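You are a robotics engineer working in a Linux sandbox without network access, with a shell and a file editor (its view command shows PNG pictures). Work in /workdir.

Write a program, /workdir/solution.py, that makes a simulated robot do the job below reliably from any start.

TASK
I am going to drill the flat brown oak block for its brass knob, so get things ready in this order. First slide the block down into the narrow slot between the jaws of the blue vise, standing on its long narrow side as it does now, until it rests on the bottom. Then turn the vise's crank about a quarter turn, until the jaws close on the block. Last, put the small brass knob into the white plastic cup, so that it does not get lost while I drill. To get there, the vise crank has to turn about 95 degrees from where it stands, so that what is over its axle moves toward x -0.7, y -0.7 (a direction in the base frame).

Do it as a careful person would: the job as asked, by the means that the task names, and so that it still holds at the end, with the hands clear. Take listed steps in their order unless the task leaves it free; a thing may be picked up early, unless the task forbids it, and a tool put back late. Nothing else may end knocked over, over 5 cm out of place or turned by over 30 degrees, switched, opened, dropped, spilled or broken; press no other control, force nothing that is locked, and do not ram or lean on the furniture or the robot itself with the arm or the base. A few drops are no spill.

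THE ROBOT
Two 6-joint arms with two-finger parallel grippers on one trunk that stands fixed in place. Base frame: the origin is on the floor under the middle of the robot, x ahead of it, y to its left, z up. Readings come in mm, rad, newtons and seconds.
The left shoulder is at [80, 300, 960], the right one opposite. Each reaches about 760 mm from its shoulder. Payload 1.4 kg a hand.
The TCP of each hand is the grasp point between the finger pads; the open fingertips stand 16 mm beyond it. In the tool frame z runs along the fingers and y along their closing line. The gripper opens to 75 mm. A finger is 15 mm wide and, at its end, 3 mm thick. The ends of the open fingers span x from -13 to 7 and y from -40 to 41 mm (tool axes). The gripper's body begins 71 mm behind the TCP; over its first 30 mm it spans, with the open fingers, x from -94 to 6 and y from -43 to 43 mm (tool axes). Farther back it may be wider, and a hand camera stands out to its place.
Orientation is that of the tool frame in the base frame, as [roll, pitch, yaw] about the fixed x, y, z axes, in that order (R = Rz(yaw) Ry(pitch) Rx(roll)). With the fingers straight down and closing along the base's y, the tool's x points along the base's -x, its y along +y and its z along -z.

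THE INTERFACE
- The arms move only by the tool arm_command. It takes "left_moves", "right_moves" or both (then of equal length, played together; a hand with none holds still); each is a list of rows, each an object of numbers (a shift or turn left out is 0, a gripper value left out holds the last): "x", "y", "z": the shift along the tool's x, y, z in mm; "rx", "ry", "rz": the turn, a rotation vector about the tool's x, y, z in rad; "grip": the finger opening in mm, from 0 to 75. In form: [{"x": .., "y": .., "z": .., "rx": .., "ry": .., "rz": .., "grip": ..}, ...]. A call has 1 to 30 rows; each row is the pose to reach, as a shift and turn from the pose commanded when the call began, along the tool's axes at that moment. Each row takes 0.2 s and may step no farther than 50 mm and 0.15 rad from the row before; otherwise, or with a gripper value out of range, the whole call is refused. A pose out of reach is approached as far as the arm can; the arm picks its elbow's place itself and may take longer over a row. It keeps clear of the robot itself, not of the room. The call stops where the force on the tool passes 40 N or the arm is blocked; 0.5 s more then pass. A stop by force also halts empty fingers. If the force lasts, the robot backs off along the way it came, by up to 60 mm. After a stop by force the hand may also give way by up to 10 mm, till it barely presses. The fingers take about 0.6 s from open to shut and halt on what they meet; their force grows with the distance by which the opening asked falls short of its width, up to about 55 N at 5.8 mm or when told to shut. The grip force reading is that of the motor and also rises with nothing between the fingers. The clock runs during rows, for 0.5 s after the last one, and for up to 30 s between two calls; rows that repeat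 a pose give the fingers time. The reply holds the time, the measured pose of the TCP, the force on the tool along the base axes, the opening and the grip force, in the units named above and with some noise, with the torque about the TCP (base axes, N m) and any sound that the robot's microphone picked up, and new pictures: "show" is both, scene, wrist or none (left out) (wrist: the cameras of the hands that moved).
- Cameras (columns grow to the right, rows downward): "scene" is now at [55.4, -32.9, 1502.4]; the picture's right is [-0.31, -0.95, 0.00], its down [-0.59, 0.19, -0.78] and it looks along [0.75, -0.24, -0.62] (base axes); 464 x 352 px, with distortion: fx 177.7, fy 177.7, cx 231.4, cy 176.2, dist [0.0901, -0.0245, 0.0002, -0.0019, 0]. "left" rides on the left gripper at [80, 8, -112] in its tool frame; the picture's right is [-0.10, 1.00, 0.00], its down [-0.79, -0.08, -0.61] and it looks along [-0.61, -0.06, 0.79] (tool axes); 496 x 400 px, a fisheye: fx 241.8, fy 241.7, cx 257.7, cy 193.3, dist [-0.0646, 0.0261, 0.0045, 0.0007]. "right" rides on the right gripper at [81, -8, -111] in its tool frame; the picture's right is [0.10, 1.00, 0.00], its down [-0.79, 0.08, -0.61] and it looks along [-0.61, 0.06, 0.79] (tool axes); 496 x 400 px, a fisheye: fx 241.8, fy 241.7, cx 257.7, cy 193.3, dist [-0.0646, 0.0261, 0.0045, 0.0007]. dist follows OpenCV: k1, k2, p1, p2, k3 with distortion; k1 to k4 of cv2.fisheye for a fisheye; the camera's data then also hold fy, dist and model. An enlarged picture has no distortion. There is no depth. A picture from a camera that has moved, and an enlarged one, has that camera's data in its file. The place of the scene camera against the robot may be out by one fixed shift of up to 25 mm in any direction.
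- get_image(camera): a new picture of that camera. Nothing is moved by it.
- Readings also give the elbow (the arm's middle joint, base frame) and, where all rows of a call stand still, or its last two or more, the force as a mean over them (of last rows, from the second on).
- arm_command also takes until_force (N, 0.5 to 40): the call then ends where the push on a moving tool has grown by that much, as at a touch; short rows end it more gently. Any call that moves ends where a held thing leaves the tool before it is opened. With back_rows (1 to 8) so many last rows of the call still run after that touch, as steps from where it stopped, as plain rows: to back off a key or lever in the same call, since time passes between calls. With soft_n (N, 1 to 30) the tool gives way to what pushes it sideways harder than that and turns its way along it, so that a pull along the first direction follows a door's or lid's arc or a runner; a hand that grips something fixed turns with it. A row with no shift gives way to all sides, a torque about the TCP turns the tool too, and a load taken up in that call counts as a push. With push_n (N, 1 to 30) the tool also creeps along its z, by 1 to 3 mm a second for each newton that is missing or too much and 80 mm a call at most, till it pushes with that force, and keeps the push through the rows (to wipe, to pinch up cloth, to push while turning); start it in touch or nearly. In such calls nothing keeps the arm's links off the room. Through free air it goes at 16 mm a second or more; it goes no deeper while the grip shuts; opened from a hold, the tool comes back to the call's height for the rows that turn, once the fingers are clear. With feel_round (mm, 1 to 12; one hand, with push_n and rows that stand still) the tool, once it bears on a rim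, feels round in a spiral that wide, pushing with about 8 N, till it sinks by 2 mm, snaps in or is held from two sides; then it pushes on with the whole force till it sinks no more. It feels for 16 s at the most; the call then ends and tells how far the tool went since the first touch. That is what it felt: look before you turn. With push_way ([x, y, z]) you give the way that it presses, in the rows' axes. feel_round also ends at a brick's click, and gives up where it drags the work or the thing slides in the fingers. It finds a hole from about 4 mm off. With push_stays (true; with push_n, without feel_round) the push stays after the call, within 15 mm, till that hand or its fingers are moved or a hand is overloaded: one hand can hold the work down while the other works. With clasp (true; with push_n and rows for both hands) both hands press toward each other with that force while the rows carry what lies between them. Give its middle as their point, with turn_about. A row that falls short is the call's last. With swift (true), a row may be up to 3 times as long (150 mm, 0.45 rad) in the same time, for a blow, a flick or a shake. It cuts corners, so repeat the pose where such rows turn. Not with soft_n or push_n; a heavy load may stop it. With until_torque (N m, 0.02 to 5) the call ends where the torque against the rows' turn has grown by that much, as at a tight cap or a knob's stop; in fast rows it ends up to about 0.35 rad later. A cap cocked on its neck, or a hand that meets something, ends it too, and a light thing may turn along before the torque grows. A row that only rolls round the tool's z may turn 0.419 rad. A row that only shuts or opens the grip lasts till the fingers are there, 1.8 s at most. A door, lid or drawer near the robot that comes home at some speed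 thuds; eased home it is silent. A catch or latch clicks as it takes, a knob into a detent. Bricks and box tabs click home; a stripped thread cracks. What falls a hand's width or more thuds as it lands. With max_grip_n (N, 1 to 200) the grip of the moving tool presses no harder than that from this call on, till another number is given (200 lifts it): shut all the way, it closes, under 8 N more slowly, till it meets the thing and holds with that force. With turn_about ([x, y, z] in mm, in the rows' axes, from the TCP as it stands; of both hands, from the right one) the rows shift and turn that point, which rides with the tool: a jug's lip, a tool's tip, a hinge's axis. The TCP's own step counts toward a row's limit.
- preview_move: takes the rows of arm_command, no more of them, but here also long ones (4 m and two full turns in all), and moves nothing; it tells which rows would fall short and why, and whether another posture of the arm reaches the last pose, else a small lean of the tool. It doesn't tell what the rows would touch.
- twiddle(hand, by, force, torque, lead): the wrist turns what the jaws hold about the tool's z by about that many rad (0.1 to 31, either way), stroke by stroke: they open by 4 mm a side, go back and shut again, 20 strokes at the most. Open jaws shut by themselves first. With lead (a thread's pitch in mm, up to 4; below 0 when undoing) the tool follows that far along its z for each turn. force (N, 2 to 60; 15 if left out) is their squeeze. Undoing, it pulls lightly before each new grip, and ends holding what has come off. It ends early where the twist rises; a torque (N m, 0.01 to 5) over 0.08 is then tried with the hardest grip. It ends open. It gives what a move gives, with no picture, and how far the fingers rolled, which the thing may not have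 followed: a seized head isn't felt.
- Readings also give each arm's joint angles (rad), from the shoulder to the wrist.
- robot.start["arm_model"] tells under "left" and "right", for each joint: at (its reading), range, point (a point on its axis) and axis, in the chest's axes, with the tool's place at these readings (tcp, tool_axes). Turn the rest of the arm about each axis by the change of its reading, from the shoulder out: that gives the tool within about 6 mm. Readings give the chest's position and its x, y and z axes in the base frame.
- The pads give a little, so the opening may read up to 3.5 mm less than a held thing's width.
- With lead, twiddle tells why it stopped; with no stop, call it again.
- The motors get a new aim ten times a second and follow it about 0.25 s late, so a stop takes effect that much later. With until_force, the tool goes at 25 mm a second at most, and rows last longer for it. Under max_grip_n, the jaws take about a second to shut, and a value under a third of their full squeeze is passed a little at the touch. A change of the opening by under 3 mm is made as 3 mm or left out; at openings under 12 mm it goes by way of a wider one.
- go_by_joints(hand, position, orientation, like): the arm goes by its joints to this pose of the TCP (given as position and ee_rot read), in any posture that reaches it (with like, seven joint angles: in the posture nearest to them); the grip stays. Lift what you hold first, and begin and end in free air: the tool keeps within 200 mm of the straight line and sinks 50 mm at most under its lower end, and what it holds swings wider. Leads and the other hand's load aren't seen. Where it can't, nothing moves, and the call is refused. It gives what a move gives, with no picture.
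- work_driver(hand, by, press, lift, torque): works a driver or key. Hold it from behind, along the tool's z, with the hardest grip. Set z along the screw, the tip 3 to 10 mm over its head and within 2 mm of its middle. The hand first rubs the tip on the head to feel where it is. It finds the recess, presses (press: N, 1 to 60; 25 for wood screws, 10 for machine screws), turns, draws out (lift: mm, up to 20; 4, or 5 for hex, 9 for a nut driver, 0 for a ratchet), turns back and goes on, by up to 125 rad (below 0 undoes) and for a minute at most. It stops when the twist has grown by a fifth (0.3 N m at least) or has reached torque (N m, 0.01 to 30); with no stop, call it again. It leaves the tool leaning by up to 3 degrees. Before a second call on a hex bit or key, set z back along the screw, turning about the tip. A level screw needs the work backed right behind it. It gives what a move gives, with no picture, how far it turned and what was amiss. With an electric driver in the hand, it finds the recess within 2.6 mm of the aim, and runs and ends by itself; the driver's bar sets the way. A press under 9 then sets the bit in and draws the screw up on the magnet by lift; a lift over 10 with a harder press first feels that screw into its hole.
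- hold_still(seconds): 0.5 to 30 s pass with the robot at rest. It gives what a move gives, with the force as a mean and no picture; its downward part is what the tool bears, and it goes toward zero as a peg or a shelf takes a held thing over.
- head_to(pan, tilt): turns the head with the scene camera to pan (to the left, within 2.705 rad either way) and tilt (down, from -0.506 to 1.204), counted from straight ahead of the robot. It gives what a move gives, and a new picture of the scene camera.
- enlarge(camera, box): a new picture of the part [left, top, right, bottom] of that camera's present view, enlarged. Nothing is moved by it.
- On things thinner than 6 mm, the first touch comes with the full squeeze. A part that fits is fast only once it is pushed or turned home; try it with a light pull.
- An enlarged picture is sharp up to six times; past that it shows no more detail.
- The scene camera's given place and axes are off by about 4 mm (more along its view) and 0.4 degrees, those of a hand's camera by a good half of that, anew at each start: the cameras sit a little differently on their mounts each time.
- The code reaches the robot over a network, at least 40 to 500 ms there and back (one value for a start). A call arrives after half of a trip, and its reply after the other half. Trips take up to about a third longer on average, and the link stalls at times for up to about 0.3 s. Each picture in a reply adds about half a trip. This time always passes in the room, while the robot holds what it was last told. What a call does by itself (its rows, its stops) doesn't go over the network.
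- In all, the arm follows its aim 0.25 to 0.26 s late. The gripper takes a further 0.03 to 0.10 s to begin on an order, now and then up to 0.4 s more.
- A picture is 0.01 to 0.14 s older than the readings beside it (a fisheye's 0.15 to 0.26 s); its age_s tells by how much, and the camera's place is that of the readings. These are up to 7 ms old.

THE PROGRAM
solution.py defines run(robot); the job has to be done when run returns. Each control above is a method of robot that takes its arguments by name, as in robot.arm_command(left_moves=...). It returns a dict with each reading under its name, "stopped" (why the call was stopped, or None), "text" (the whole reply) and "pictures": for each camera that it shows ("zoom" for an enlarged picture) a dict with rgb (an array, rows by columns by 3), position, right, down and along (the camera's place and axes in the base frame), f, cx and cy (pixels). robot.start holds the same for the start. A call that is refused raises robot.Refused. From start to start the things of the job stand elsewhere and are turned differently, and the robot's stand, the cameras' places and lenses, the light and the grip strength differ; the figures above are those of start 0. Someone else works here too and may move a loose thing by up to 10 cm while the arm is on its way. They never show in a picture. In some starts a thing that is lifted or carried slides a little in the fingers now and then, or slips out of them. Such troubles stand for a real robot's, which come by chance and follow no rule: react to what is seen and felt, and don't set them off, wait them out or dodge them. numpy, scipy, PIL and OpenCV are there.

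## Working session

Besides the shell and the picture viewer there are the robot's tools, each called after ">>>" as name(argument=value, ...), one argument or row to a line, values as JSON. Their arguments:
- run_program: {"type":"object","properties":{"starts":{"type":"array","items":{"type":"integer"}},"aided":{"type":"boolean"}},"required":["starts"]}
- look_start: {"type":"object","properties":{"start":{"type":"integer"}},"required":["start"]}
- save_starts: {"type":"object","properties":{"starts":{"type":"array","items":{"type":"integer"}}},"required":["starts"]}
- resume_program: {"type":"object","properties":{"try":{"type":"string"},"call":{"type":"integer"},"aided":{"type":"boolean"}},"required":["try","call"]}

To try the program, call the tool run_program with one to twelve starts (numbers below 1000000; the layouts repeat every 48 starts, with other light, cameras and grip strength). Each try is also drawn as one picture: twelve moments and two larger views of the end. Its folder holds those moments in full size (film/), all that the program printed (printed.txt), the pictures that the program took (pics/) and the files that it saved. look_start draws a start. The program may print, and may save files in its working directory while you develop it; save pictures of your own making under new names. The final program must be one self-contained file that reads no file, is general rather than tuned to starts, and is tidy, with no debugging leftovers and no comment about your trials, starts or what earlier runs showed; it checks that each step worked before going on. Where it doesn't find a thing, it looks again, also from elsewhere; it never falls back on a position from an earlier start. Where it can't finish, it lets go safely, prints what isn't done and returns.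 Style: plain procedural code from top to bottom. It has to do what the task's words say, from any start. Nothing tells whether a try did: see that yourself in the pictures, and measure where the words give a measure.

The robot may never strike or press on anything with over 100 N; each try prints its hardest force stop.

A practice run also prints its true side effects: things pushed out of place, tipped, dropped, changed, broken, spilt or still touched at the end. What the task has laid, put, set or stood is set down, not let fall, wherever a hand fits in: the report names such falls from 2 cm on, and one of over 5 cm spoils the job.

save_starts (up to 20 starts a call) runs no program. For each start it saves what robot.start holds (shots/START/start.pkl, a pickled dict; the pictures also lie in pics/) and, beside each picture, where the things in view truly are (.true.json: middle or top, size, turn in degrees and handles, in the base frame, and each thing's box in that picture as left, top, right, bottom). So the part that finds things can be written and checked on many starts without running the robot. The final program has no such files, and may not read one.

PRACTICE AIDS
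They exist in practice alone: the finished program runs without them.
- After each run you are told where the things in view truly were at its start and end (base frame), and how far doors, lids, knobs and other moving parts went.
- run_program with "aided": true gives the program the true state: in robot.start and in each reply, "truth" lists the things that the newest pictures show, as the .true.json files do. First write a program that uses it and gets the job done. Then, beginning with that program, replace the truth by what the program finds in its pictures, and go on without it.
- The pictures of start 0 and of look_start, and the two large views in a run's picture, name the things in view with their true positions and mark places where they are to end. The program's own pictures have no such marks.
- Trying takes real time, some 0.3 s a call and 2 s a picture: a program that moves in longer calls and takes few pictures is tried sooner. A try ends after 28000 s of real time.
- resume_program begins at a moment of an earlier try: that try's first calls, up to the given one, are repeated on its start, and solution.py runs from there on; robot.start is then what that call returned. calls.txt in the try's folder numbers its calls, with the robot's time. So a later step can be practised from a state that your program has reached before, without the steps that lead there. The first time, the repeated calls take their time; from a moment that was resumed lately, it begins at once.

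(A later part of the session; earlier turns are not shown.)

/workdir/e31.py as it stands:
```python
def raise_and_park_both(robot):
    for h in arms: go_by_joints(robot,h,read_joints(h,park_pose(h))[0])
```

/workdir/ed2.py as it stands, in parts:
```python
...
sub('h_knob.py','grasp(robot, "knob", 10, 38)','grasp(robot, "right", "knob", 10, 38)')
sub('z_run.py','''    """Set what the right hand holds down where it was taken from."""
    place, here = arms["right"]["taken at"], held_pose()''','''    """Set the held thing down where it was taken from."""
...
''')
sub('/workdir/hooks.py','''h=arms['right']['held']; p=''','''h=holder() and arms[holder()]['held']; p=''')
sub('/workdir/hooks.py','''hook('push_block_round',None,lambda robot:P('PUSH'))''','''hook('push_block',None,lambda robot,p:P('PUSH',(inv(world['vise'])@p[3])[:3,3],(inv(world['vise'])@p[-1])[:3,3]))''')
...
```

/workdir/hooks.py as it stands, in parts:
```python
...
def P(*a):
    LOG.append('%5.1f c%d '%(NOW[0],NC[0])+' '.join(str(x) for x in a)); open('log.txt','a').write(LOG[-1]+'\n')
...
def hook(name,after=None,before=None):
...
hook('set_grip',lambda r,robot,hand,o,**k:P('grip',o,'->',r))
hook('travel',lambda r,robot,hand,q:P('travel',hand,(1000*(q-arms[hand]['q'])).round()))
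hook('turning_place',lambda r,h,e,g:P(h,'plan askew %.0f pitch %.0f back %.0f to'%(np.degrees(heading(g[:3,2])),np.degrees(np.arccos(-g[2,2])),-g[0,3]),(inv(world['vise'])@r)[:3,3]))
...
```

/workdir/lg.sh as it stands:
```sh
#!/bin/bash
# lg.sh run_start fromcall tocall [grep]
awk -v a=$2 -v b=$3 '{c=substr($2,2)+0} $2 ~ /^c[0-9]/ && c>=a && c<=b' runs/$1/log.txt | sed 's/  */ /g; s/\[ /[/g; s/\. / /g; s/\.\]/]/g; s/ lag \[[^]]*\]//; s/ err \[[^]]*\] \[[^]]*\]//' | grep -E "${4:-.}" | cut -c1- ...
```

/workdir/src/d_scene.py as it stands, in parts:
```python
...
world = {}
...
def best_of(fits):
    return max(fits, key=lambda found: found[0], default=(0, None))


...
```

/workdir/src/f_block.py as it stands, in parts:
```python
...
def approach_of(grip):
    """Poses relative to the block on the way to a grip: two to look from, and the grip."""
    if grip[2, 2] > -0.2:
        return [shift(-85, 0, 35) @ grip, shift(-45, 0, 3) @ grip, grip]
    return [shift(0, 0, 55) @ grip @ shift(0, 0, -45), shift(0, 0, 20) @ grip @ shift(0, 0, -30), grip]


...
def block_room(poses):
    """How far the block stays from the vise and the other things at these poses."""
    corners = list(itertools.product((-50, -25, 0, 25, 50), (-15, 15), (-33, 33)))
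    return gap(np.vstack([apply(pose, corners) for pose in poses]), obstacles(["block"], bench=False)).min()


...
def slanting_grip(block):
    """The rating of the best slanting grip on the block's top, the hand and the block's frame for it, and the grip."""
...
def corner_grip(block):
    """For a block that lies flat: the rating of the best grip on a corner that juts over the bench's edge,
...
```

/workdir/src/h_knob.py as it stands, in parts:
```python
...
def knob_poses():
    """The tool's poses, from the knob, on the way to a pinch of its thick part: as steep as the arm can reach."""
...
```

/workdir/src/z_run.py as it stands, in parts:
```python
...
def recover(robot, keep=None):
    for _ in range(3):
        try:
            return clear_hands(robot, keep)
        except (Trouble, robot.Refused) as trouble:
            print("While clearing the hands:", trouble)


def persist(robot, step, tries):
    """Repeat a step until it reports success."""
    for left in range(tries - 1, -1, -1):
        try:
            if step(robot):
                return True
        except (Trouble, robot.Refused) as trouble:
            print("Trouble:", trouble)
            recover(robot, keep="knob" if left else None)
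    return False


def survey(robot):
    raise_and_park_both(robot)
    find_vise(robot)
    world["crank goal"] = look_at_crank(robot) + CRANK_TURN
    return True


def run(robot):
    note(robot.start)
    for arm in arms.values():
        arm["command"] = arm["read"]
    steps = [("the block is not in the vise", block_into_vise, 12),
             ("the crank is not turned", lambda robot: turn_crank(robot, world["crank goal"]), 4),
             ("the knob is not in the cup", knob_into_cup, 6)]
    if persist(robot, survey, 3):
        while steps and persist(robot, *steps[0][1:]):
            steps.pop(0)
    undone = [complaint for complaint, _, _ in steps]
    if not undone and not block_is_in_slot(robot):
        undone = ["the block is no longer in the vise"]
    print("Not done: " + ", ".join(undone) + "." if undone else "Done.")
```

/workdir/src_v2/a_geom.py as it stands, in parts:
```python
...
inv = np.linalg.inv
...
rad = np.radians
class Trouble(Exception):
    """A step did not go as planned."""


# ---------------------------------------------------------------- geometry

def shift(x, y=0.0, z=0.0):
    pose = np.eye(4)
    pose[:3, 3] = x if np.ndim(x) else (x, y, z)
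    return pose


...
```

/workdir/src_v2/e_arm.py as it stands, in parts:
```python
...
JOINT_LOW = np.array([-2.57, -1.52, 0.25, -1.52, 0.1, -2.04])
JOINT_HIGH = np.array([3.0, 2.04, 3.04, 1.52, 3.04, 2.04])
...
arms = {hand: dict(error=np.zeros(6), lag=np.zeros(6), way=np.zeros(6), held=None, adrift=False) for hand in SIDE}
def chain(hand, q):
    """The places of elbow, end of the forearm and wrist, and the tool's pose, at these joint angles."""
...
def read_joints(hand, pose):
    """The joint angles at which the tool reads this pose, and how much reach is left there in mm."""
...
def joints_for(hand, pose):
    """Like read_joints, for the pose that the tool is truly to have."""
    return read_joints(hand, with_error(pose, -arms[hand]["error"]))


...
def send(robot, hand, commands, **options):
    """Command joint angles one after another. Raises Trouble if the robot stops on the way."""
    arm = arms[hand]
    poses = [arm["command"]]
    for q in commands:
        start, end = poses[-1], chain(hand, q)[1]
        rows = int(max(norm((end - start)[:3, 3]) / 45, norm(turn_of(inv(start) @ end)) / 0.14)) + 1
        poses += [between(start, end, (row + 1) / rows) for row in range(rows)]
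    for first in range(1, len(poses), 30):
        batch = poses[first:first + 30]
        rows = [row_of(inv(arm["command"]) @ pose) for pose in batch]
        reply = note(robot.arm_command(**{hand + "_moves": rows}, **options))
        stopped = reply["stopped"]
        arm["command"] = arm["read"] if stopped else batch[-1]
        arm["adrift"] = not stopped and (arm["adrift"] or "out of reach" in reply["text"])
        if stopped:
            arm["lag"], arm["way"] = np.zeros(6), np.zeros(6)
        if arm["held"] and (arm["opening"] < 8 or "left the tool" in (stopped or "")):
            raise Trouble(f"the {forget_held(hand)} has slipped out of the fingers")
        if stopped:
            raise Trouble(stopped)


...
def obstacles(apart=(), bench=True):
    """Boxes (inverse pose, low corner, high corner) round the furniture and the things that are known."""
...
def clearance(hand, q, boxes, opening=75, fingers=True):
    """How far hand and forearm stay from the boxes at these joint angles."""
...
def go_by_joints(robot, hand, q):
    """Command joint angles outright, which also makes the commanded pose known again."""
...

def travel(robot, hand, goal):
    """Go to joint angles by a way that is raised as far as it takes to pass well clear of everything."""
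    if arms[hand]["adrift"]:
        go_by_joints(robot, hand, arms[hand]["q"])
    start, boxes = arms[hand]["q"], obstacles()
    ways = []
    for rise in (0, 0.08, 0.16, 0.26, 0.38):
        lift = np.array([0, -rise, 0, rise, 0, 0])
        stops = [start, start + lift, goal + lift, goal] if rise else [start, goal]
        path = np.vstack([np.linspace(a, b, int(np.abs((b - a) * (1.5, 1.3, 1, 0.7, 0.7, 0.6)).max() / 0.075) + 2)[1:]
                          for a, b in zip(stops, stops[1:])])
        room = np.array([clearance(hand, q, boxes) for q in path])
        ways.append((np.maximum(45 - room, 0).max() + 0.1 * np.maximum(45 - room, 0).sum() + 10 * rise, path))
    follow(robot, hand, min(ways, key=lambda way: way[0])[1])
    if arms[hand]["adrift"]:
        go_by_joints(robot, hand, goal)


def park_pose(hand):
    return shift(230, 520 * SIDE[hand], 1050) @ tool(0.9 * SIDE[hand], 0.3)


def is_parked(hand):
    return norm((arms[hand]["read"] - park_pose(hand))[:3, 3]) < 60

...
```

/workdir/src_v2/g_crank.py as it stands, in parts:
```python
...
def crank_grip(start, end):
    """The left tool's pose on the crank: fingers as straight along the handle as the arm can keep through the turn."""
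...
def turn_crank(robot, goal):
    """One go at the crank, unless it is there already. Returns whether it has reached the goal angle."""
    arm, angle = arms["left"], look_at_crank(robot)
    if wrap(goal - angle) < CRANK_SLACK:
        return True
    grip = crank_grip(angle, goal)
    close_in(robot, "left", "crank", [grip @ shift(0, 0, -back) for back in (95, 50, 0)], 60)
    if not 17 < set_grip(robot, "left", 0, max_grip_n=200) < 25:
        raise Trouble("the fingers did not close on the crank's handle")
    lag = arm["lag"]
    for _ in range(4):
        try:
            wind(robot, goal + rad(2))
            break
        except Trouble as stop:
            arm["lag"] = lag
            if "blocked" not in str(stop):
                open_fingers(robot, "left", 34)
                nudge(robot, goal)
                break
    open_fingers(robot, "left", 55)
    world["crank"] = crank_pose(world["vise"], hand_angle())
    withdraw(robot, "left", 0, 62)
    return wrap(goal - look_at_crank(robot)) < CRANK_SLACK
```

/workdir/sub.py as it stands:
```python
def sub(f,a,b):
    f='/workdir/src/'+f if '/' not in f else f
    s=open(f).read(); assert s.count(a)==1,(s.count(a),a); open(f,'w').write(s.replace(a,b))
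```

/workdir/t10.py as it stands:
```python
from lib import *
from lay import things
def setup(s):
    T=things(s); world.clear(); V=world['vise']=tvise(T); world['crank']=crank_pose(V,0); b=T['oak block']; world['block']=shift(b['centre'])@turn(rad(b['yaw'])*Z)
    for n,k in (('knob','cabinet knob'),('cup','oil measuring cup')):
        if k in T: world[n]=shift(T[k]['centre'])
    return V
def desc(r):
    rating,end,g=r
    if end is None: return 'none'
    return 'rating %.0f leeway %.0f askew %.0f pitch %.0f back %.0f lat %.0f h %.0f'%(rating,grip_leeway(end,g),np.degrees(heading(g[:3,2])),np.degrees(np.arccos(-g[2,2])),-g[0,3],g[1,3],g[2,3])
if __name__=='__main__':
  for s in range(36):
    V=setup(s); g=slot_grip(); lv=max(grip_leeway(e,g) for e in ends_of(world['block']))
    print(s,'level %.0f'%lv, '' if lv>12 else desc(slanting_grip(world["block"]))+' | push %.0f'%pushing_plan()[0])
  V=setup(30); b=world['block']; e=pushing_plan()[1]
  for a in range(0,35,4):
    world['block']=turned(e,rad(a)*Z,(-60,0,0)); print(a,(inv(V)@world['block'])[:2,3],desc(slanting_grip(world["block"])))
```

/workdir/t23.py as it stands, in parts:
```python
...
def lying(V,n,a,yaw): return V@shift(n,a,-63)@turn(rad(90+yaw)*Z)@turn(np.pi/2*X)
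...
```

>>> resume_program(
  try="051_start118",
  call=62,
  aided=true,
)

```text
start 118: the program ran to its end; ended at 307 s after 157 calls; force stops 15, the hardest at 152 N; side effects: none; picture: runs/053_start118/film.png
truly, at the start (base frame, mm): oak block middle [596.0, -139.0, 917.0], turned 45.0 degrees; vise jaws top [696.0, -31.0, 958.0], turned -135.0 degrees; vise crank middle [589.0, 75.0, 960.0], turned to 0.0 degrees (shut 0.0, open 360.0); cabinet knob middle [521.0, -316.0, 893.0], turned -102.0 degrees; oil measuring cup middle [616.0, -244.0, 930.0], turned 95.0 degrees; drive sprocket middle [462.0, -429.0, 886.0], turned 45.0 degrees; drive sprocket middle [363.0, -528.0, 886.0], turned 45.0 degrees; rag cabinet top drawer middle [596.0, -384.0, 713.0], slid to -0.0 (shut 0.0, open 392.0); valve cover middle [511.0, -620.0, 902.0], turned 45.0 degrees; vise jaw middle [664.0, 0.0, 968.0], slid to 0.0 (shut 0.0, open 42.0)
truly, at the end (base frame, mm): oak block middle [534.0, -185.0, 895.0], turned -31.0 degrees; vise crank middle [573.0, 50.0, 924.0], turned to 101.5 degrees (shut 0.0, open 360.0); cabinet knob middle [521.0, -316.0, 893.0], turned -102.0 degrees; oil measuring cup middle [676.0, -201.0, 930.0], turned 96.0 degrees; drive sprocket middle [363.0, -528.0, 886.0], turned 45.0 degrees; drive sprocket middle [462.0, -429.0, 886.0], turned 45.0 degrees; valve cover middle [511.0, -620.0, 902.0], turned 45.0 degrees; washer heat dial middle [-37.0, -784.0, 800.0], turned to -0.0 degrees (shut 0.0, open 80.0)
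truly, parts that move: vise crank turns from 0 (shut) to 360 (open) degrees: 0 at the start, 0 to 101.5 on the way, 101.5 at the end; rag cabinet top drawer slides from 0 (shut) to 392 (open) mm: -0 at the start, -0 to -0 on the way, -0 at the end; vise jaw slides from 0 (shut) to 42 (open) mm: 0 at the start, 0 to 7.7 on the way, -0 at the end; washer heat dial turns from 0 (shut) to 80 (open) degrees: -0 at the start, -0 to -0 on the way, -0 at the end
nded pose is now the measured one
Trouble: stopped in row 3 (left hand): the force on the tool passed its limit at 84 N (the readings are from after the stop); the commanded pose is now the measured one
Trouble: stopped in row 27 (left hand): the force on the tool passed its limit at 46 N (the readings are from after the stop); the commanded pose is now the measured one
Trouble: stopped in row 26 (left hand): the force on the tool passed its limit at 74 N (the readings are from after the stop); the commanded pose is now the measured one
Trouble: stopped in row 26 (left hand): the force on the tool passed its limit at 57 N (the readings are from after the stop); the commanded pose is now the measured one
Trouble: stopped in row 25 (left hand): the force on the tool passed its limit at 40 N (the readings are from after the stop); the commanded pose is now the measured one
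Trouble: stopped in row 26 (left hand): the force on the tool passed its limit at 40 N (the readings are from after the stop); the commanded pose is now the measured one
Trouble: stopped in row 29 (left hand): the force on the tool passed its limit at 152 N (the readings are from after the stop); the commanded pose is now the measured one
Trouble: stopped in row 27 (left hand): the force on the tool passed its limit at 40 N (the readings are from after the stop); the commanded pose is now the measured one
While clearing the hands: stopped in row 8 (left hand): the force on the tool passed its limit at 40 N (the readings are from after the stop); the commanded pose is now the measured one
Trouble: stopped in row 26 (left hand): the force on the tool passed its limit at 47 N (the readings are from after the stop); the commanded pose is now the measured one
Trouble: stopped in row 29 (left hand): the force on the tool passed its limit at 93 N (the readings are from after the stop); the commanded pose is now the measured one
Trouble: stopped in row 25 (left hand): the force on the tool passed its limit at 40 N (the readings are from after the stop); the commanded pose is now the measured one
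Not done: the block is not in the vise, the crank is not turned, the knob is not in the cup.
t 307 calls 157  97.7 c16 STOP row 30 (left hand): the arm was blocked (hand on something o; 102.3 c19 STOP row 2 (left hand):  40 N (the readings are from after the ; 105.1 c21 STOP row 7 (left hand):  73 N (the readings are from after the ; 107.7 c23 STOP row 6 (left hand):  60 N (the readings are from after the
```

```bash
cd /workdir; ./lg.sh 053_start118 1 45 | head -50
```

```text
 85.6 c7 crank angle 0.6 true 0.0 jaw None
 85.6 c8 inslot False 0.00 -
 85.6 c10 find cup True [105.8 -134.4 -27.8]
 85.6 c12 find knob True [78.3 -325.3 -64.2]
 85.6 c14 find block True [-4.8 -223.1 -64.2] yaw -76.3 tilt 90.0
 85.6 c14 left plan askew 0 pitch 75 back 46 to [30 -240 -40.5]
 90.7 c15 grip 58.0 -> 58.1
 97.7 c16 STOP stopped in row 30 (left hand): the arm was blocked (hand on something outside); the commanded pose is now the 
 97.7 c16 TROUBLE in travel stopped in row 30 (left hand): the arm was blocked (hand on something outside); 
 98.5 c17 grip 58.1 -> 58.1
102.3 c19 STOP stopped in row 2 (left hand): the force on the tool passed its limit at 40 N (the readings are from after the 
102.3 c19 TROUBLE in travel stopped in row 2 (left hand): the force on the tool passed its limit at 40 N (th
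103.2 c20 grip 58.1 -> 58.1
105.1 c21 STOP stopped in row 7 (left hand): the force on the tool passed its limit at 73 N (the readings are from after the 
105.1 c21 TROUBLE in clear_hands stopped in row 7 (left hand): the force on the tool passed its limit at 73 N (th
106.0 c22 grip 58.1 -> 58.1
107.7 c23 STOP stopped in row 6 (left hand): the force on the tool passed its limit at 60 N (the readings are from after the 
107.7 c23 TROUBLE in clear_hands stopped in row 6 (left hand): the force on the tool passed its limit at 60 N (th
107.7 c24 inslot False 0.00 [-4.8 -223.1 -64.2] yaw -76.3 tilt 90.0
107.7 c26 find cup True [105.9 -134.4 -27.8]
107.7 c28 find knob True [78.7 -325.1 -64.6]
107.7 c30 find block True [-5 -223.1 -64 ] yaw -76.3 tilt 90.0
107.7 c30 left plan askew 0 pitch 75 back 46 to [30 -240 -40.5]
111.5 c31 grip 58.0 -> 58.1
112.7 c32 STOP stopped in row 3 (left hand): the force on the tool passed its limit at 84 N (the readings are from after the 
112.7 c32 TROUBLE in travel stopped in row 3 (left hand): the force on the tool passed its limit at 84 N (th
113.6 c33 grip 58.1 -> 58.1
121.9 c35 travel left [-21 6 12 -14 -16 1]
121.9 c36 inslot False 0.00 [-5 -223.1 -64 ] yaw -76.3 tilt 90.0
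121.9 c38 find cup True [105.9 -134.4 -27.8]
121.9 c40 find knob True [78.6 -325.2 -64.5]
121.9 c42 find block True [-5 -223.1 -64 ] yaw -76.3 tilt 90.0
121.9 c42 left plan askew 0 pitch 75 back 46 to [30 -240 -40.5]
125.6 c43 grip 58.0 -> 58.1
131.5 c44 STOP stopped in row 27 (left hand): the force on the tool passed its limit at 46 N (the readings are from after the
131.5 c44 TROUBLE in travel stopped in row 27 (left hand): the force on the tool passed its limit at 46 N (t
132.4 c45 grip 58.1 -> 58.1
```

View /workdir/runs/053_start118/film.png

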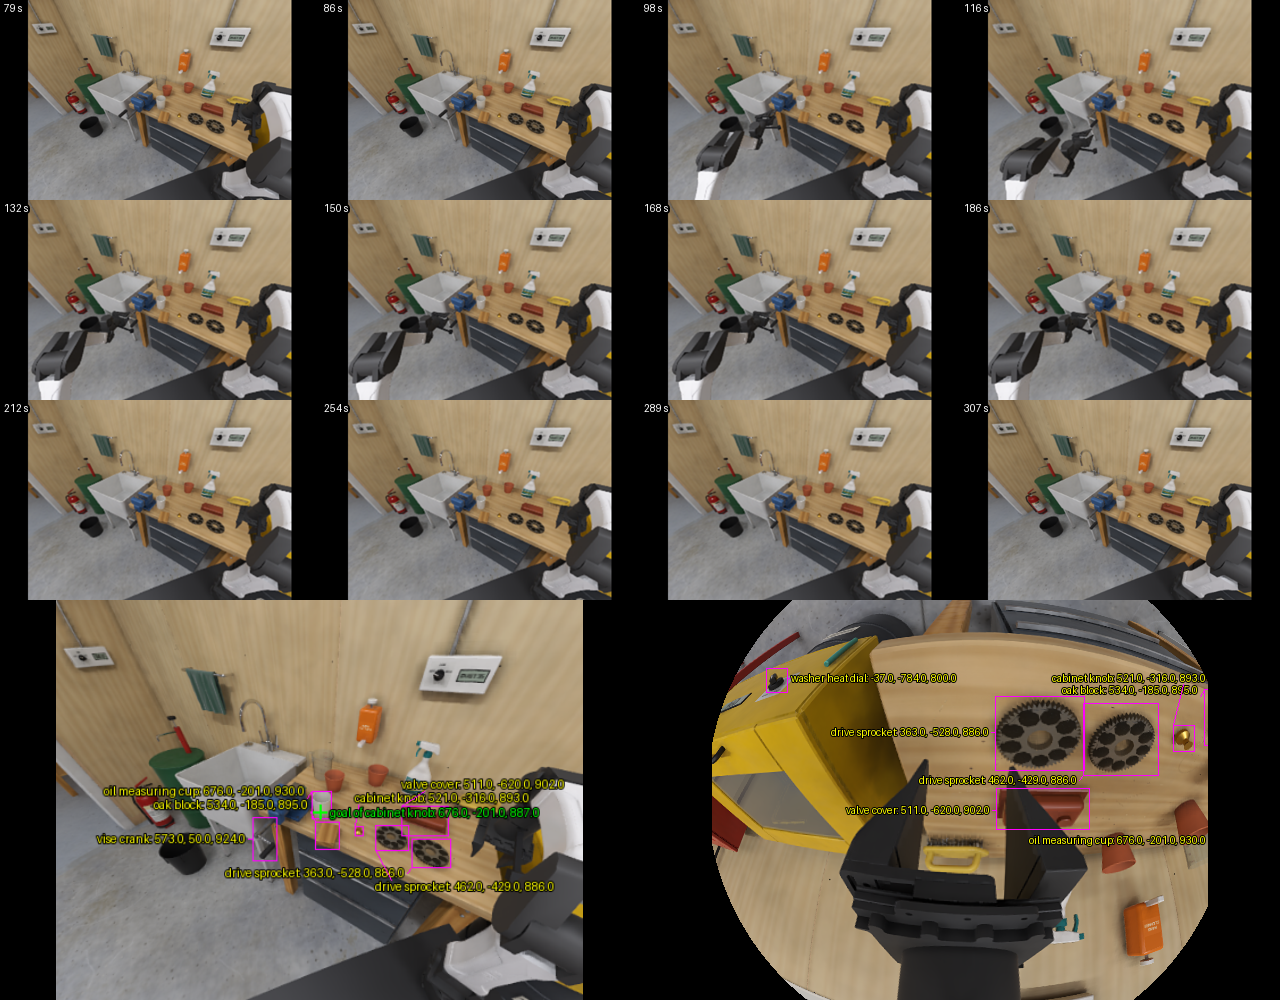

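```bash
cd /workdir; cat > t24.py <<'EOF'
from t23 import *
np.set_printoptions(suppress=True,precision=2,linewidth=200)
V=setup(22); b=world['block']=lying(V,-5,-223,-76); world['cup']=V@shift(106,-134,-28)
r,hand,end,grip=corner_grip(b); goal=joints_for(hand,end@approach_of(grip)[0])[0]; start=read_joints(hand,park_pose(hand))[0]
print(start,goal,read_joints('right',park_pose('right'))[0]); boxes=obstacles()
for rise in (0, 0.08, 0.16, 0.26, 0.38,0.5):
  for fold in (0,0.25,0.5):
    lift = np.array([0, -rise-0.5*fold, fold, rise-0.5*fold, 0, 0])
    stops = [start, start + lift, goal + lift, goal] if rise+fold else [start, goal]
    path = np.vstack([np.linspace(a, b, int(np.abs((b - a) * (1.5, 1.3, 1, 0.7, 0.7, 0.6)).max() / 0.075) + 2)[1:] for a, b in zip(stops, stops[1:])])
    room = np.array([clearance(hand, q, boxes) for q in path]); print(rise,fold,room.min().round(),np.minimum(path-JOINT_LOW,JOINT_HIGH-path).min(),(inv(V)@chain(hand,path[room.argmin()])[1])[:3,3])
EOF
python3 t24.py
```

```text
[-0.91 -0.05  1.59  1.31  1.57 -0.01] [ 0.53  0.92  1.99 -1.34  1.29  1.57] [-0.91 -0.05  1.59  1.31  1.57 -0.01]
0 0 -15.0 0.17848286316733875 [-126.19  -31.24  -59.46]
0 0.25 -9.0 0.053482863167338746 [-191.55    0.35  -55.82]
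0 0.5 36.0 -0.07151713683266125 [-238.25  -28.73  -56.05]
0.08 0 -18.0 0.1326827631212022 [-137.19   -2.16  -30.3 ]
0.08 0.25 -12.0 0.13348286316733882 [-171.97  -53.79  -32.11]
0.08 0.5 24.0 0.008482863167338817 [-239.9   -29.76  -36.82]
0.16 0 -22.0 0.05268276312120235 [-119.09  -61.74   -6.63]
0.16 0.25 -18.0 0.17768276312120235 [-196.77   -2.9    -8.81]
0.16 0.5 16.0 0.08848286316733867 [-255.8    -9.48  -19.44]
0.26 0 -29.0 -0.04731723687879774 [-123.2   -63.52   26.95]
0.26 0.25 -10.0 0.07768276312120226 [-203.25   -6.93   19.84]
0.26 0.5 9.0 0.17848286316733875 [-261.95  -13.74    3.87]
0.38 0 -17.0 -0.16731723687879763 [-132.15  -67.39   66.4 ]
0.38 0.25 8.0 -0.042317236878797626 [-199.69  -36.91   52.94]
0.38 0.5 21.0 0.08268276312120237 [-271.8   -20.58   30.68]
0.5 0 1.0 -0.28731723687879773 [-145.38  -73.11  104.39]
0.5 0.25 1.0 -0.16231723687879773 [-228.39  -22.59   84.38]
0.5 0.5 45.0 -0.03731723687879773 [-284.21  -29.19   55.86]
```

```bash
cd /workdir; for d in runs/04[1-9]_* runs/051_*; do n=$(grep -c "^Trouble" $d/printed.txt); [ $n -gt 0 ] && echo "$d $n $(grep -c '^Done' $d/printed.txt) $(grep '^Trouble' $d/printed.txt | cut -c10-45 | uniq -c | tr -s ' ' | tr '\n' ';')"; done
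```

```text
runs/041_start48 1 1  1 the fingers did not close on the kno;
runs/041_start59 4 1  1 the block is not where it was; 2 the block has fallen over; 1 the block is not where it was;
runs/041_start63 3 1  1 the knob is not where it was; 2 the knob has slipped out of the fing;
runs/041_start78 2 1  1 the block is not where it was; 1 the knob is not where it was;
runs/041_start80 1 1  1 the knob has slipped out of the fing;
runs/042_start56 1 1  1 the knob has slipped out of the fing;
runs/042_start63 8 0  1 the block has slipped out of the fin; 7 the block is not to be seen;
runs/043_start57 2 1  1 a pose is out of the arm's reach; 1 the fingers did not close on the kno;
runs/043_start60 6 0  6 the cup is out of reach;
runs/047_start67 1 1  1 the knob has slipped out of the fing;
runs/047_start68 1 1  1 a pose is out of the arm's reach;
runs/047_start70 1 1  1 the block has slipped out of the fin;
runs/048_start70 3 1  1 the block has slipped out of the fin; 2 the knob has slipped out of the fing;
runs/048_start71 1 1  1 the knob is not where it was;
runs/048_start75 3 1  2 the block is not where it was; 1 the knob is not where it was;
runs/048_start76 1 1  1 the knob has slipped out of the fing;
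runs/048_start79 2 1  2 the knob is not where it was;
runs/049_start107 6 0  6 the cup is not to be seen;
runs/049_start76 2 1  1 the knob is not where it was; 1 the knob has slipped out of the fing;
runs/049_start82 2 1  2 the knob has slipped out of the fing;
runs/049_start83 8 0  1 the block has slipped out of the fin; 7 the block is not to be seen;
runs/051_start101 1 1  1 the knob is not where it was;
runs/051_start118 8 0  1 the block has slipped out of the fin; 7 the block has fallen over;
runs/051_start97 2 1  1 the knob has slipped out of the fing; 1 the knob is not where it was;
```

```bash
cd /workdir; ./lg.sh 041_start59 1 50 "find|sight|SIGHT|TROUBLE|plan" | head -30; ls runs/041_start59/pics/*zoom.png | head -30 | xargs -n1 basename | tr '\n' ' '; echo; ./lg.sh 048_start75 1 70 "find|sight|SIGHT|TROUBLE|plan" | head -24
```

```text
 9.2 c10 find cup True [93.8 -337.9 -28.4] | true [95 -337.2 -28 ]
 9.2 c12 find knob True [11.8 -437.9 -63.8] | true [13.6 -436.9 -65 ]
 9.2 c15 find block True [17.5 -143.6 -39.2] yaw 43.3 tilt 0.0 | true [20 -142.1 -41 ] yaw 44 tilt 0
 24.3 c18 sight block sup 0.94 0.89 d [15.3 3.5 6.2] [19.3 -142.5 -40.2] yaw 43.4 tilt 0.0 | true [20 -142.1 -41 ] yaw 44 tilt 0
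 27.5 c21 sight block sup 0.96 0.92 d [-0.3 0.1 0.6] [20.6 -142.2 -40.8] yaw 43.3 tilt 0.0 | true [20 -142.1 -41 ] yaw 44 tilt 0
 31.7 c25 sight block sup 0.98 0.92 d [-1.2 2.4 0.3] [21.5 -142.7 -40.8] yaw 43.8 tilt 0.0 | true [20 -142.1 -41 ] yaw 44 tilt 0
 34.6 c28 sight block sup 0.99 0.92 d [-0.1 0 -1.1] [20.9 -143 -40.7] yaw 44.0 tilt 0.0 | true [20 -142.1 -41 ] yaw 44 tilt 0
 49.9 c35 find block True [33.1 -129.1 -39.4] yaw 23.0 tilt 0.0 | true [35.6 -127.9 -41 ] yaw 23 tilt 0
 49.9 c35 plan askew -28 pitch 55 back -0 to [30 -160 -39.4]
 59.6 c38 sight block sup 0.98 0.78 d [1.3 -1.6 -3.3] [35.4 -128.8 -40.3] yaw 22.6 tilt 0.0 | true [35.6 -127.9 -41 ] yaw 23 tilt 0
 62.7 c41 sight block sup 0.98 0.82 d [0.3 -1.1 1.3] [35.8 -127.5 -40.4] yaw 23.1 tilt 0.0 | true [35.6 -127.9 -41 ] yaw 23 tilt 0
 67.4 c45 sight block sup 0.96 0.73 d [-0.5 1.3 0.8] [35.9 -127.6 -40.7] yaw 23.1 tilt 0.0 | true [35.6 -127.9 -41 ] yaw 23 tilt 0
 71.2 c49 sight block sup 0.94 0.75 d [-0.2 -0.5 -1 ] [35.6 -128 -41.1] yaw 23.0 tilt 0.0 | true [35.6 -127.9 -41 ] yaw 23 tilt 0
005_zoom.png 007_zoom.png 008_zoom.png 009_zoom.png 010_zoom.png 011_zoom.png 012_zoom.png 013_zoom.png 014_zoom.png 016_zoom.png 039_zoom.png 040_zoom.png 041_zoom.png 069_zoom.png 071_zoom.png 084_zoom.png 085_zoom.png 086_zoom.png 087_zoom.png 088_zoom.png 089_zoom.png 090_zoom.png 092_zoom.png 093_zoom.png 094_zoom.png 095_zoom.png 096_zoom.png 097_zoom.png 098_zoom.png 100_zoom.png 
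 7.6 c10 find cup True [147.2 -323.6 -28.6] | true [146.4 -323 -28 ]
 7.6 c12 find knob True [47.8 -377.7 -64.7] | true [48.1 -377.5 -65 ]
 7.6 c15 find block True [22.6 -225.3 -40 ] yaw 27.7 tilt 0.0 | true [23.3 -224 -41 ] yaw 28 tilt 0
 7.6 c15 plan askew -10 pitch 40 back 12 to [30 -220 -40]
 17.9 c18 sight block sup 0.93 0.72 d [-23.2 -3 14.7] [24.8 -225.7 -40.6] yaw 26.9 tilt 0.0 | true [23.3 -224 -41 ] yaw 28 tilt 0 
 19.5 c20 sight block sup 0.72 0.66 d [0.4 -0.1 -0.3] [27.2 -224.3 -40.5] yaw 23.7 tilt 0.0 | true [23.3 -224 -41 ] yaw 28 tilt 0 
 21.2 c22 NOSIGHT block sup 0.57 0.72 d [-1.3 -0.2 1.9] [27.2 -224.3 -40.5] yaw 23.7 tilt 0.0 | true [23.3 -224 -41 ] yaw 28 tilt 0 
 21.2 c23 NOSIGHT block sup 0.60 0.73 d [-2.2 0.9 4.4] [27.2 -224.3 -40.5] yaw 23.7 tilt 0.0 | true [23.3 -224 -41 ] yaw 28 tilt 0 
 21.2 c23 TROUBLE in take_block the block is not where it was
 29.1 c29 find block True [22.5 -225.4 -39.9] yaw 27.7 tilt 0.0 | true [23.3 -224 -41 ] yaw 28 tilt 0
 29.1 c29 plan askew -10 pitch 40 back 12 to [30 -220 -39.9]
 37.1 c32 sight block sup 0.96 0.72 d [-23.7 -2.7 15.1] [24.5 -225.8 -40.6] yaw 26.8 tilt 0.0 | true [23.3 -224 -41 ] yaw 28 tilt 0 
 39.4 c35 sight block sup 0.77 0.69 d [0 -2.3 -0.3] [27.3 -225.9 -40.6] yaw 24.9 tilt 0.0 | true [23.3 -224 -41 ] yaw 28 tilt 0 
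 42.8 c39 NOSIGHT block sup 0.64 0.76 d [-0.8 0.6 0.5] [27.3 -225.9 -40.6] yaw 24.9 tilt 0.0 | true [23.3 -224 -41 ] yaw 28 tilt 0 
 42.8 c40 NOSIGHT block sup 0.67 0.35 d [-1.9 -2.1 14.5] [27.3 -225.9 -40.6] yaw 24.9 tilt 0.0 | true [23.3 -224 -41 ] yaw 28 tilt 0 
 42.8 c40 TROUBLE in take_block the block is not where it was
 50.7 c46 find block True [22.5 -225.4 -39.9] yaw 27.7 tilt 0.0 | true [23.3 -224 -41 ] yaw 28 tilt 0
 50.7 c46 plan askew -10 pitch 40 back 12 to [30 -220 -39.9]
 59.0 c49 sight block sup 0.94 0.72 d [-23.8 -3.3 15 ] [24.9 -225.4 -40.4] yaw 26.9 tilt 0.0 | true [23.3 -224 -41 ] yaw 28 tilt 0 
 61.4 c52 sight block sup 0.76 0.62 d [0.1 -1.1 0.5] [27.8 -225.9 -40.5] yaw 24.5 tilt 0.0 | true [23.3 -224 -41 ] yaw 28 tilt 0 
 64.0 c55 sight block sup 0.61 0.76 d [-1.2 0.7 -0.6] [27.2 -225.9 -40.7] yaw 25.3 tilt 0.0 | true [23.3 -224 -41 ] yaw 28 tilt 0 
 70.3 c60 sight block sup 0.91 0.86 0.97 0.91 d [-1.1 3.8 2.1] [18.2 -214.4 -20.9] yaw -45.7 tilt 1.4 | true [19.1 -212.7 -22 ] yaw -45 tilt 1 
 83.2 c69 find block True [29 -217.3 -41.1] yaw -43.3 tilt 0.0 | true [29 -216.9 -41 ] yaw -43 tilt 0
```

```bash
cd /workdir; ./lg.sh 041_start59 25 110 "find|SIGHT|TROUBLE|plan|grip|inslot" | head -30;  ./lg.sh 041_start59 26 34 | head
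```

```text
 49.9 c33 inslot False 0.00 [20.9 -143 -40.7] yaw 44.0 tilt 0.0 | true [35.6 -127.9 -41 ] yaw 23 tilt 0
 49.9 c35 find block True [33.1 -129.1 -39.4] yaw 23.0 tilt 0.0 | true [35.6 -127.9 -41 ] yaw 23 tilt 0
 49.9 c35 plan askew -28 pitch 55 back -0 to [30 -160 -39.4]
 54.5 c36 grip 75 -> 75.0
 77.6 c54 grip 0 -> 30.4
 82.6 c58 NOSIGHT block sup 0.47 0.85 0.58 0.89 d [-2 0.2 -7.8] [28.3 -158.4 -19.3] yaw -54.4 tilt 0.3 | true [22.8 -163.3 -24 ] yaw -52 tilt 8
 82.6 c60 NOSIGHT block sup 0.38 0.81 0.74 0.89 d [-2.9 -1.7 -10.8] [28.3 -158.4 -19.3] yaw -54.4 tilt 0.3 | true [22.8 -163.3 -24 ] yaw -52 tilt 8
 82.6 c60 TROUBLE in turn_block the block is not where it was
 96.3 c66 grip 55 -> 54.9
 97.4 c67 grip 54.9 -> 54.9
105.4 c70 inslot False 0.00 [24.4 -140.4 -66.9] yaw -4.0 tilt 5.2 | true [28.5 -122.3 -32 ] yaw -4 tilt 10
105.4 c76 find block False -
105.4 c94 find block False -
 34.6 c27 move [-36 -150 -43] miss [-0.7 -1.1 0.2] 0.3 F [-2 0 -1]
 34.6 c28 sight block sup 0.99 0.92 d [-0.1 0 -1.1] [20.9 -143 -40.7] yaw 44.0 tilt 0.0 | true [20 -142.1 -41 ] yaw 44 tilt 0
 40.9 c30 move [-24 -139 -43] miss [0.3 -0.4 -2.4] 0.4 F [9 1 0]
 49.9 c32 travel right [2 7 -2 3 3 3]
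 49.9 c33 inslot False 0.00 [20.9 -143 -40.7] yaw 44.0 tilt 0.0 | true [35.6 -127.9 -41 ] yaw 23 tilt 0
```

```bash
cd /workdir; cat > ed3.py <<'EOF'
from sub import sub
s=open('/workdir/src/e_arm.py').read()
a=s.index('def travel('); b=s.index('def park_pose')
s=s[:a]+'''def travel(robot, hand, goal):
    """Go to joint angles by a way that is raised, or swings round first or last, as it takes to pass well clear."""
    if arms[hand]["adrift"]:
        go_by_joints(robot, hand, arms[hand]["q"])
    start, boxes = arms[hand]["q"], obstacles()
    swing = (goal - start) * (1, 0, 0, 0, 0, 0)
    ways = []
    for rise, (first, last) in itertools.product((0, 0.08, 0.16, 0.26, 0.38), ((0, 0), (1, 0), (0, 1))):
        lift = np.array([0, -rise, 0, rise, 0, 0])
        stops = [start, start + lift, start + lift + first * swing, goal + lift - last * swing, goal + lift, goal]
        path = np.vstack([np.linspace(a, b, int(np.abs((b - a) * (1.5, 1.3, 1, 0.7, 0.7, 0.6)).max() / 0.075) + 2)[1:]
                          for a, b in zip(stops, stops[1:]) if np.any(a != b)])
        room = np.array([clearance(hand, q, boxes) for q in path])
        if room.min() >= min(clearance(hand, start, boxes), room[-1], 15) - 5:
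            lack = np.maximum(45 - room, 0)
            ways.append((-lack.max() - 0.1 * lack.sum() - 10 * rise - 8 * (first + last), path))
    if not ways:
        raise Trouble("the arm has no clear way")
    follow(robot, hand, best_of(ways)[1])
    if arms[hand]["adrift"]:
        go_by_joints(robot, hand, goal)


'''+s[b:]
open('/workdir/src/e_arm.py','w').write(s)
sub('e_arm.py','''        if stopped:
            raise Trouble(stopped)''','''        if stopped:
            raise Collision(stopped)''')
sub('e_arm.py','Raises Trouble if the robot stops','Raises Collision if the robot stops')
sub('a_geom.py','''    """A step did not go as planned."""
''','''    """A step did not go as planned."""


class Collision(Trouble):
    """The robot stopped a move because the hand met something."""
''')
sub('g_crank.py','except Trouble as stop','except Collision as stop')
s=open('/workdir/src/z_run.py').read()
a=s.index('def persist('); b=s.index('def survey')
s=s[:a]+'''def persist(robot, step, patience):
    """Repeat a step until it reports success. Each go uses up patience: more if it ends in trouble, most in a collision."""
    while patience > 0:
        try:
            if step(robot):
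                return True
            patience -= 1
        except (Trouble, robot.Refused) as trouble:
            print("Trouble:", trouble)
            patience -= 6 if isinstance(trouble, Collision) else 2
            recover(robot, keep="knob" if patience > 0 else None)
    return False


'''+s[b:]
open('/workdir/src/z_run.py','w').write(s)
sub('z_run.py','block_into_vise, 12)','block_into_vise, 16)')
sub('z_run.py','world["crank goal"]), 4)','world["crank goal"]), 8)')
sub('z_run.py','knob_into_cup, 6)','knob_into_cup, 12)')
sub('z_run.py','persist(robot, survey, 3)','persist(robot, survey, 6)')
sub('/workdir/hooks.py','''hook('travel',lambda r,robot,hand,q:P('travel',hand,(1000*(q-arms[hand]['q'])).round()))''','''_follow=follow
def follow(robot,hand,path,*a,**k):
    LAST['path']=path; return _follow(robot,hand,path,*a,**k)
def _tr(r,robot,hand,q):
    b=obstacles(); c=[clearance(hand,x,b) for x in LAST['path']]; P('travel',hand,len(c),'room %.0f %.0f %.0f'%(c[0],min(c),c[-1]))
hook('travel',_tr)''')
EOF
python3 ed3.py; ./build.sh e31.py; cat > t25.py <<'EOF'
from t23 import *
res=[]
def follow(robot,hand,path,**k):
    b=obstacles(); c=[clearance(hand,x,b) for x in path]; res.append('%d:%.0f/%.0f'%(len(c),min(c),min(c[0],c[-1]))); arms[hand]['q']=path[-1]
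import lib; lib.follow=follow
def both(hand,pose):
    pk=arms[hand]['q']=read_joints(hand,park_pose(hand))[0]
    for g in (joints_for(hand,pose)[0],pk):
        try: travel(None,hand,g)
        except Trouble: res.append('NOWAY'); arms[hand]['q']=g
def f(s):
    res.clear(); V=setup(s); t=time.time()
    r=slanting_grip(world['block'])
    if r[1]: both('right',r[2]@approach_of(r[3])[0])
    else: res.append('-')
    both('right',world['knob']@knob_poses()[0])
    both('left',world['crank']@crank_grip(0,rad(95))@shift(0,0,-95))
    r=np.random.default_rng(s)
    while True:
        b=lying(V,r.uniform(-20,0),r.uniform(-320,-120),r.uniform(-90,90))
        if block_room([b])>5 and corner_grip(b)[0]>0: break
    world['block']=b; _,h,e,g=corner_grip(b); res.append(h); both(h,e@approach_of(g)[0])
    return '%d '%s+' '.join(res)
if __name__=='__main__': print('\n'.join(Pool(4).map(f,range(36))))
EOF
time python3 t25.py
```

```text
1620 solution.pymultiprocessing.pool.RemoteTraceback: 
"""
Traceback (most recent call last):
  File "/workdir/t25.py", line 16, in f
    both('right',world['knob']@knob_poses()[0])
                 ~~~~~^^^^^^^^
KeyError: 'knob'
"""

The above exception was the direct cause of the following exception:

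Traceback (most recent call last):
  File "/workdir/t25.py", line 24, in <module>
    if __name__=='__main__': print('\n'.join(Pool(4).map(f,range(36))))
                                             ~~~~~~~~~~~^^^^^^^^^^^^^
KeyError: 'knob'

real	0m33.778s
user	1m5.357s
sys	0m0.184s
```

```bash
cd /workdir; sed -i "s/    both('right',world\['knob'\]@knob_poses()\[0\])/    if 'knob' in world: both('right',world['knob']@knob_poses()[0])/" t25.py; time python3 t25.py
```

```text
0 18:60/60 18:61/61 17:70/70 17:87/87 19:55/55 19:63/63 left 59:50/70 59:50/62
1 22:50/57 22:50/61 20:85/85 20:87/87 18:55/55 18:63/63 right 47:50/65 47:50/61
2 18:64/66 18:64/64 17:68/68 17:81/81 19:55/55 19:63/63 left 67:47/54 67:47/49
3 27:63/63 27:67/77 20:63/63 20:67/67 19:55/55 19:60/60 left 74:38/47 74:38/40
4 42:35/35 42:45/45 22:32/32 22:62/62 22:54/56 22:54/55 left 71:64/70 71:64/66
5 21:65/66 21:65/65 16:85/85 16:88/88 19:55/55 19:60/60 left 62:46/53 62:46/48
6 17:48/60 17:48/61 19:85/85 19:85/85 18:55/55 18:63/63 right 51:73/75 51:73/73
7 34:53/53 34:57/67 23:52/58 23:52/52 18:55/55 18:63/63 left 68:42/50 68:42/44
8 27:60/60 27:65/74 30:45/45 30:46/54 18:55/55 18:63/63 left 68:44/54 68:44/47
9 26:60/63 26:60/60 19:85/85 19:88/88 18:55/55 18:63/63 left 65:53/59 65:53/55
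10 23:64/66 23:64/64 20:85/85 20:86/86 17:55/55 17:67/67 left 55:56/72 55:56/64
11 37:11/11 37:27/27 14:85/85 14:86/86 19:55/55 19:63/63 left 69:50/58 69:50/53
12 31:60/60 31:71/74 19:66/66 19:72/72 18:55/55 18:63/63 left 65:49/55 65:49/51
13 20:68/69 20:68/68 19:55/55 19:60/60 left 72:52/63 72:52/57
14 26:50/66 26:50/63 19:78/78 19:79/79 18:55/55 18:63/63 left 65:12/24 65:12/19
15 19:61/61 19:62/63 21:85/85 21:86/86 18:55/55 18:63/63 right 49:59/61 49:59/59
16 23:47/69 23:47/66 21:40/40 21:49/49 18:55/55 18:63/63 left 53:46/53 53:46/49
17 16:55/55 16:56/56 13:85/85 13:87/87 19:55/55 19:63/63 left 65:38/47 65:38/41
18 23:61/63 23:61/61 22:83/83 22:84/84 18:55/55 18:63/63 left 62:51/58 62:51/52
19 21:64/66 21:64/64 20:71/71 20:80/80 17:55/55 17:67/67 left 58:45/58 58:45/50
20 20:69/71 20:69/69 20:47/47 20:51/54 19:55/55 19:60/60 left 61:42/50 61:42/44
21 21:44/44 25:61/61 21:85/85 21:85/85 17:55/55 17:67/67 left 61:46/50 61:46/47
22 23:51/52 23:51/51 18:70/70 18:81/81 19:55/55 19:60/60 left 62:50/56 62:50/52
23 19:43/43 19:45/45 20:49/49 20:65/65 18:55/55 18:63/63 left 67:44/53 67:44/47
24 23:55/55 23:61/61 23:50/50 23:73/73 22:54/56 22:54/55 left 72:66/70 72:66/67
25 22:63/66 22:63/63 15:85/85 15:86/86 19:55/55 19:63/63 left 67:69/70 67:69/69
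26 22:61/61 22:72/72 23:68/68 23:85/85 22:54/56 22:54/55 right 50:47/53 50:47/49
27 22:62/62 22:71/75 17:83/83 17:83/83 19:55/55 19:60/60 left 63:44/53 63:44/48
28 21:44/55 21:44/52 17:85/85 17:87/87 18:55/55 18:63/63 right 51:57/59 51:57/57
29 20:65/66 20:65/67 19:85/85 19:88/88 18:55/55 18:63/63 left 66:46/53 66:46/49
30 34:31/31 36:41/41 29:27/27 29:33/33 19:55/55 19:63/63 left 55:44/50 55:44/47
31 21:54/63 21:54/62 20:67/67 20:71/71 18:55/55 18:63/63 left 66:38/51 66:38/48
32 24:54/54 24:70/70 22:85/85 22:87/87 18:55/55 18:63/63 right 50:58/61 50:58/58
33 16:64/64 16:64/64 18:55/55 18:63/63 left 66:45/53 66:45/48
34 20:53/53 20:64/64 19:39/39 19:67/67 19:55/55 19:60/60 left 68:37/47 68:37/40
35 23:64/66 23:64/64 18:85/85 18:86/86 18:55/55 18:63/63 left 64:53/56 64:53/54
real	0m37.458s
user	1m12.760s
sys	0m0.159s
```

>>> resume_program(
  try="051_start118",
  call=62,
  aided=true,
)

```text
start 118: the program ran to its end; ended at 301 s after 168 calls; force stops 0; side effects: none; picture: runs/054_start118/film.png
truly, at the start (base frame, mm): oak block middle [596.0, -139.0, 917.0], turned 45.0 degrees; vise jaws top [696.0, -31.0, 958.0], turned -135.0 degrees; vise crank middle [589.0, 75.0, 960.0], turned to 0.0 degrees (shut 0.0, open 360.0); cabinet knob middle [521.0, -316.0, 893.0], turned -102.0 degrees; oil measuring cup middle [616.0, -244.0, 930.0], turned 95.0 degrees; drive sprocket middle [462.0, -429.0, 886.0], turned 45.0 degrees; drive sprocket middle [363.0, -528.0, 886.0], turned 45.0 degrees; rag cabinet top drawer middle [596.0, -384.0, 713.0], slid to -0.0 (shut 0.0, open 392.0); valve cover middle [511.0, -620.0, 902.0], turned 45.0 degrees; vise jaw middle [664.0, 0.0, 968.0], slid to 0.0 (shut 0.0, open 42.0)
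truly, at the end (base frame, mm): oak block middle [699.0, -32.0, 995.0], turned 45.0 degrees; vise crank middle [569.0, 54.0, 926.0], turned to 98.0 degrees (shut 0.0, open 360.0); cabinet knob middle [690.0, -202.0, 897.0], turned -96.0 degrees; oil measuring cup middle [678.0, -201.0, 930.0], turned 95.0 degrees; drive sprocket middle [363.0, -528.0, 886.0], turned 45.0 degrees; drive sprocket middle [462.0, -429.0, 886.0], turned 45.0 degrees; valve cover middle [511.0, -620.0, 902.0], turned 45.0 degrees
truly, parts that move: vise crank turns from 0 (shut) to 360 (open) degrees: 0 at the start, 0 to 98 on the way, 98 at the end; rag cabinet top drawer slides from 0 (shut) to 392 (open) mm: -0 at the start, -0 to -0 on the way, -0 at the end; vise jaw slides from 0 (shut) to 42 (open) mm: 0 at the start, 0 to 1.2 on the way, 1.2 at the end; washer heat dial turns from 0 (shut) to 80 (open) degrees: -0 at the start, -0 to -0 on the way, -0 at the end; spray bottle trigger turns from 0 (shut) to 20 (open) degrees: -0 at the start, -0 to -0 on the way, -0 at the end; rag cabinet second drawer slides from 0 (shut) to 392 (open) mm: 0 at the start, 0 to 0 on the way, 0 at the end
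Done.
t 300 calls 168
```

```bash
cd /workdir; ./lg.sh 054_start118 14 66 | head -48; ls runs/054_start118/o0[1-5]*
```

```text
 85.5 c14 find block True [-4.8 -223.1 -64.1] yaw -76.4 tilt 90.0
 85.5 c14 left plan askew 0 pitch 75 back 46 to [30 -240 -40.5]
 90.2 c15 grip 58.0 -> 58.1
106.1 c18 travel left 69 room 454 20 49
106.1 c19 sight block sup 0.86 0.67 d [8.2 -7.1 -1.8] S24 [-5.3 -225.2 -64.7] yaw -77.4 tilt 90.0 
108.4 c21 move [-90 -190 -65] miss [0.7 -0.4 0.6] 0.3 F [1 -0 -0]
108.4 c22 sight block sup 0.88 0.82 d [0.8 -0.8 -1.8] S3 [-5.6 -225.6 -64.5] yaw -77.8 tilt 90.0 | true [-5.7 -223.3 -63 ] yaw -76 tilt 90 
110.9 c24 move [-56 -210 -65] miss [0.2 -0.4 -1.1] 0.1 F [2 1 -1]
110.9 c25 sight block sup 0.88 0.60 d [0.9 -0.1 -2.2] S3 [-6.4 -225.5 -64.1] yaw -77.4 tilt 90.0 | true [-5.7 -223.3 -63 ] yaw -76 tilt 90 
114.0 c28 move [-57 -211 -64] miss [-0.7 -0.4 0.7] 0.4 F [3 -3 -3]
114.0 c29 sight block sup 0.93 0.63 d [-0.6 -1 -1.5] S3 [-6.4 -225 -63.7] yaw -76.9 tilt 90.0 | true [-5.7 -223.3 -63 ] yaw -76 tilt 90 
115.3 c30 move [-57 -211 -64] miss [0.2 -0.4 1.1] 0.1 F [5 -4 -5]
115.3 c31 sight block sup 0.89 0.61 d [-0.3 0.2 -1.3] S1 [-6.4 -224.7 -63.4] yaw -75.9 tilt 90.0 | true [-5.7 -223.3 -63 ] yaw -76 tilt 90 
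116.7 c32 grip 0 -> 29.6
118.3 c33 move [-57 -211 -21] miss [-0.4 1.8 -0.9] 0.2 F [4 -2 -5]
127.6 c35 move [-51 -236 6] miss [-0.7 -1.4 7.3] 1.5 F [-4 5 -2]
129.1 c36 move [-13 -256 6] miss [0.8 -0.2 1.6] 0.5 F [-6 12 -1]
129.1 c38 sight block sup 0.95 0.87 0.79 0.91 d [3.9 1.9 3.8] S1 [33.7 -235.4 -10.9] yaw -69.5 tilt 0.5 | true [33.9 -234.6 -13 ] yaw -69 tilt 177 
132.3 c40 move [-13 -254 -10] miss [0.4 -0.4 1 ] 0.6 F [1 -2 0]
133.7 c41 move [-13 -254 -18] miss [0.6 1.6 6.8] 0.7 F [-3 3 3]
135.2 c42 grip 55 -> 54.6
135.2 c42 released
148.8 c45 travel left 49 room 63 61 449
148.8 c46 inslot False 0.00 [30.7 -238.9 -35.7] yaw -69.7 tilt 0.7 | true [30.4 -238.2 -41 ] yaw -70 tilt 180
148.8 c48 find cup True [106.1 -134.5 -27.9] | true [106.1 -134.2 -28 ]
148.8 c50 find knob True [78.3 -325.4 -64.1] | true [77.8 -325.1 -65 ]
148.8 c53 find block True [29.4 -238.6 -39.8] yaw -70.2 tilt 0.0 | true [30.4 -238.2 -41 ] yaw -70 tilt 180
153.3 c54 grip 58.0 -> 58.1
162.5 c56 travel right 39 room 168 53 72
162.5 c57 sight block sup 0.92 0.86 d [-3.4 -13.8 0 ] S22 [30.1 -239.8 -39.7] yaw -70.3 tilt 0.0 | true [30.4 -238.2 -41 ] yaw -70 tilt 180 
164.1 c58 move [-54 -270 -5] miss [0.1 1.4 1.4] 0.4 F [-2 -1 1]
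164.1 c59 sight block sup 0.98 0.82 d [-0.2 -0.4 0.9] S3 [31.2 -239.2 -40.1] yaw -70.4 tilt 0.0 | true [30.4 -238.2 -41 ] yaw -70 tilt 180 
166.7 c61 move [-10 -254 -9] miss [0.3 1.1 -0.6] 0.4 F [-1 0 2]
166.7 c62 sight block sup 0.98 0.81 d [0.2 -0.7 -1 ] S2 [31.8 -238.7 -40.4] yaw -70.4 tilt 0.0 | true [30.4 -238.2 -41 ] yaw -70 tilt 180 
168.7 c64 move [-10 -253 -9] miss [0.3 -0.3 -0.1] 0.2 F [0 0 -2]
168.7 c65 sight block sup 0.98 0.82 d [0.6 -0.8 -0.8] S1 [32 -238.7 -40.5] yaw -70.2 tilt 0.0 | true [30.4 -238.2 -41 ] yaw -70 tilt 180 
170.6 c66 grip 0 -> 29.6
runs/054_start118/o019_block0.png
runs/054_start118/o022_block0.png
runs/054_start118/o025_block0.png
runs/054_start118/o029_block0.png
runs/054_start118/o031_block0.png
runs/054_start118/o038_block0.png
runs/054_start118/o038_block1.png
runs/054_start118/o057_block0.png
runs/054_start118/o059_block0.png
```

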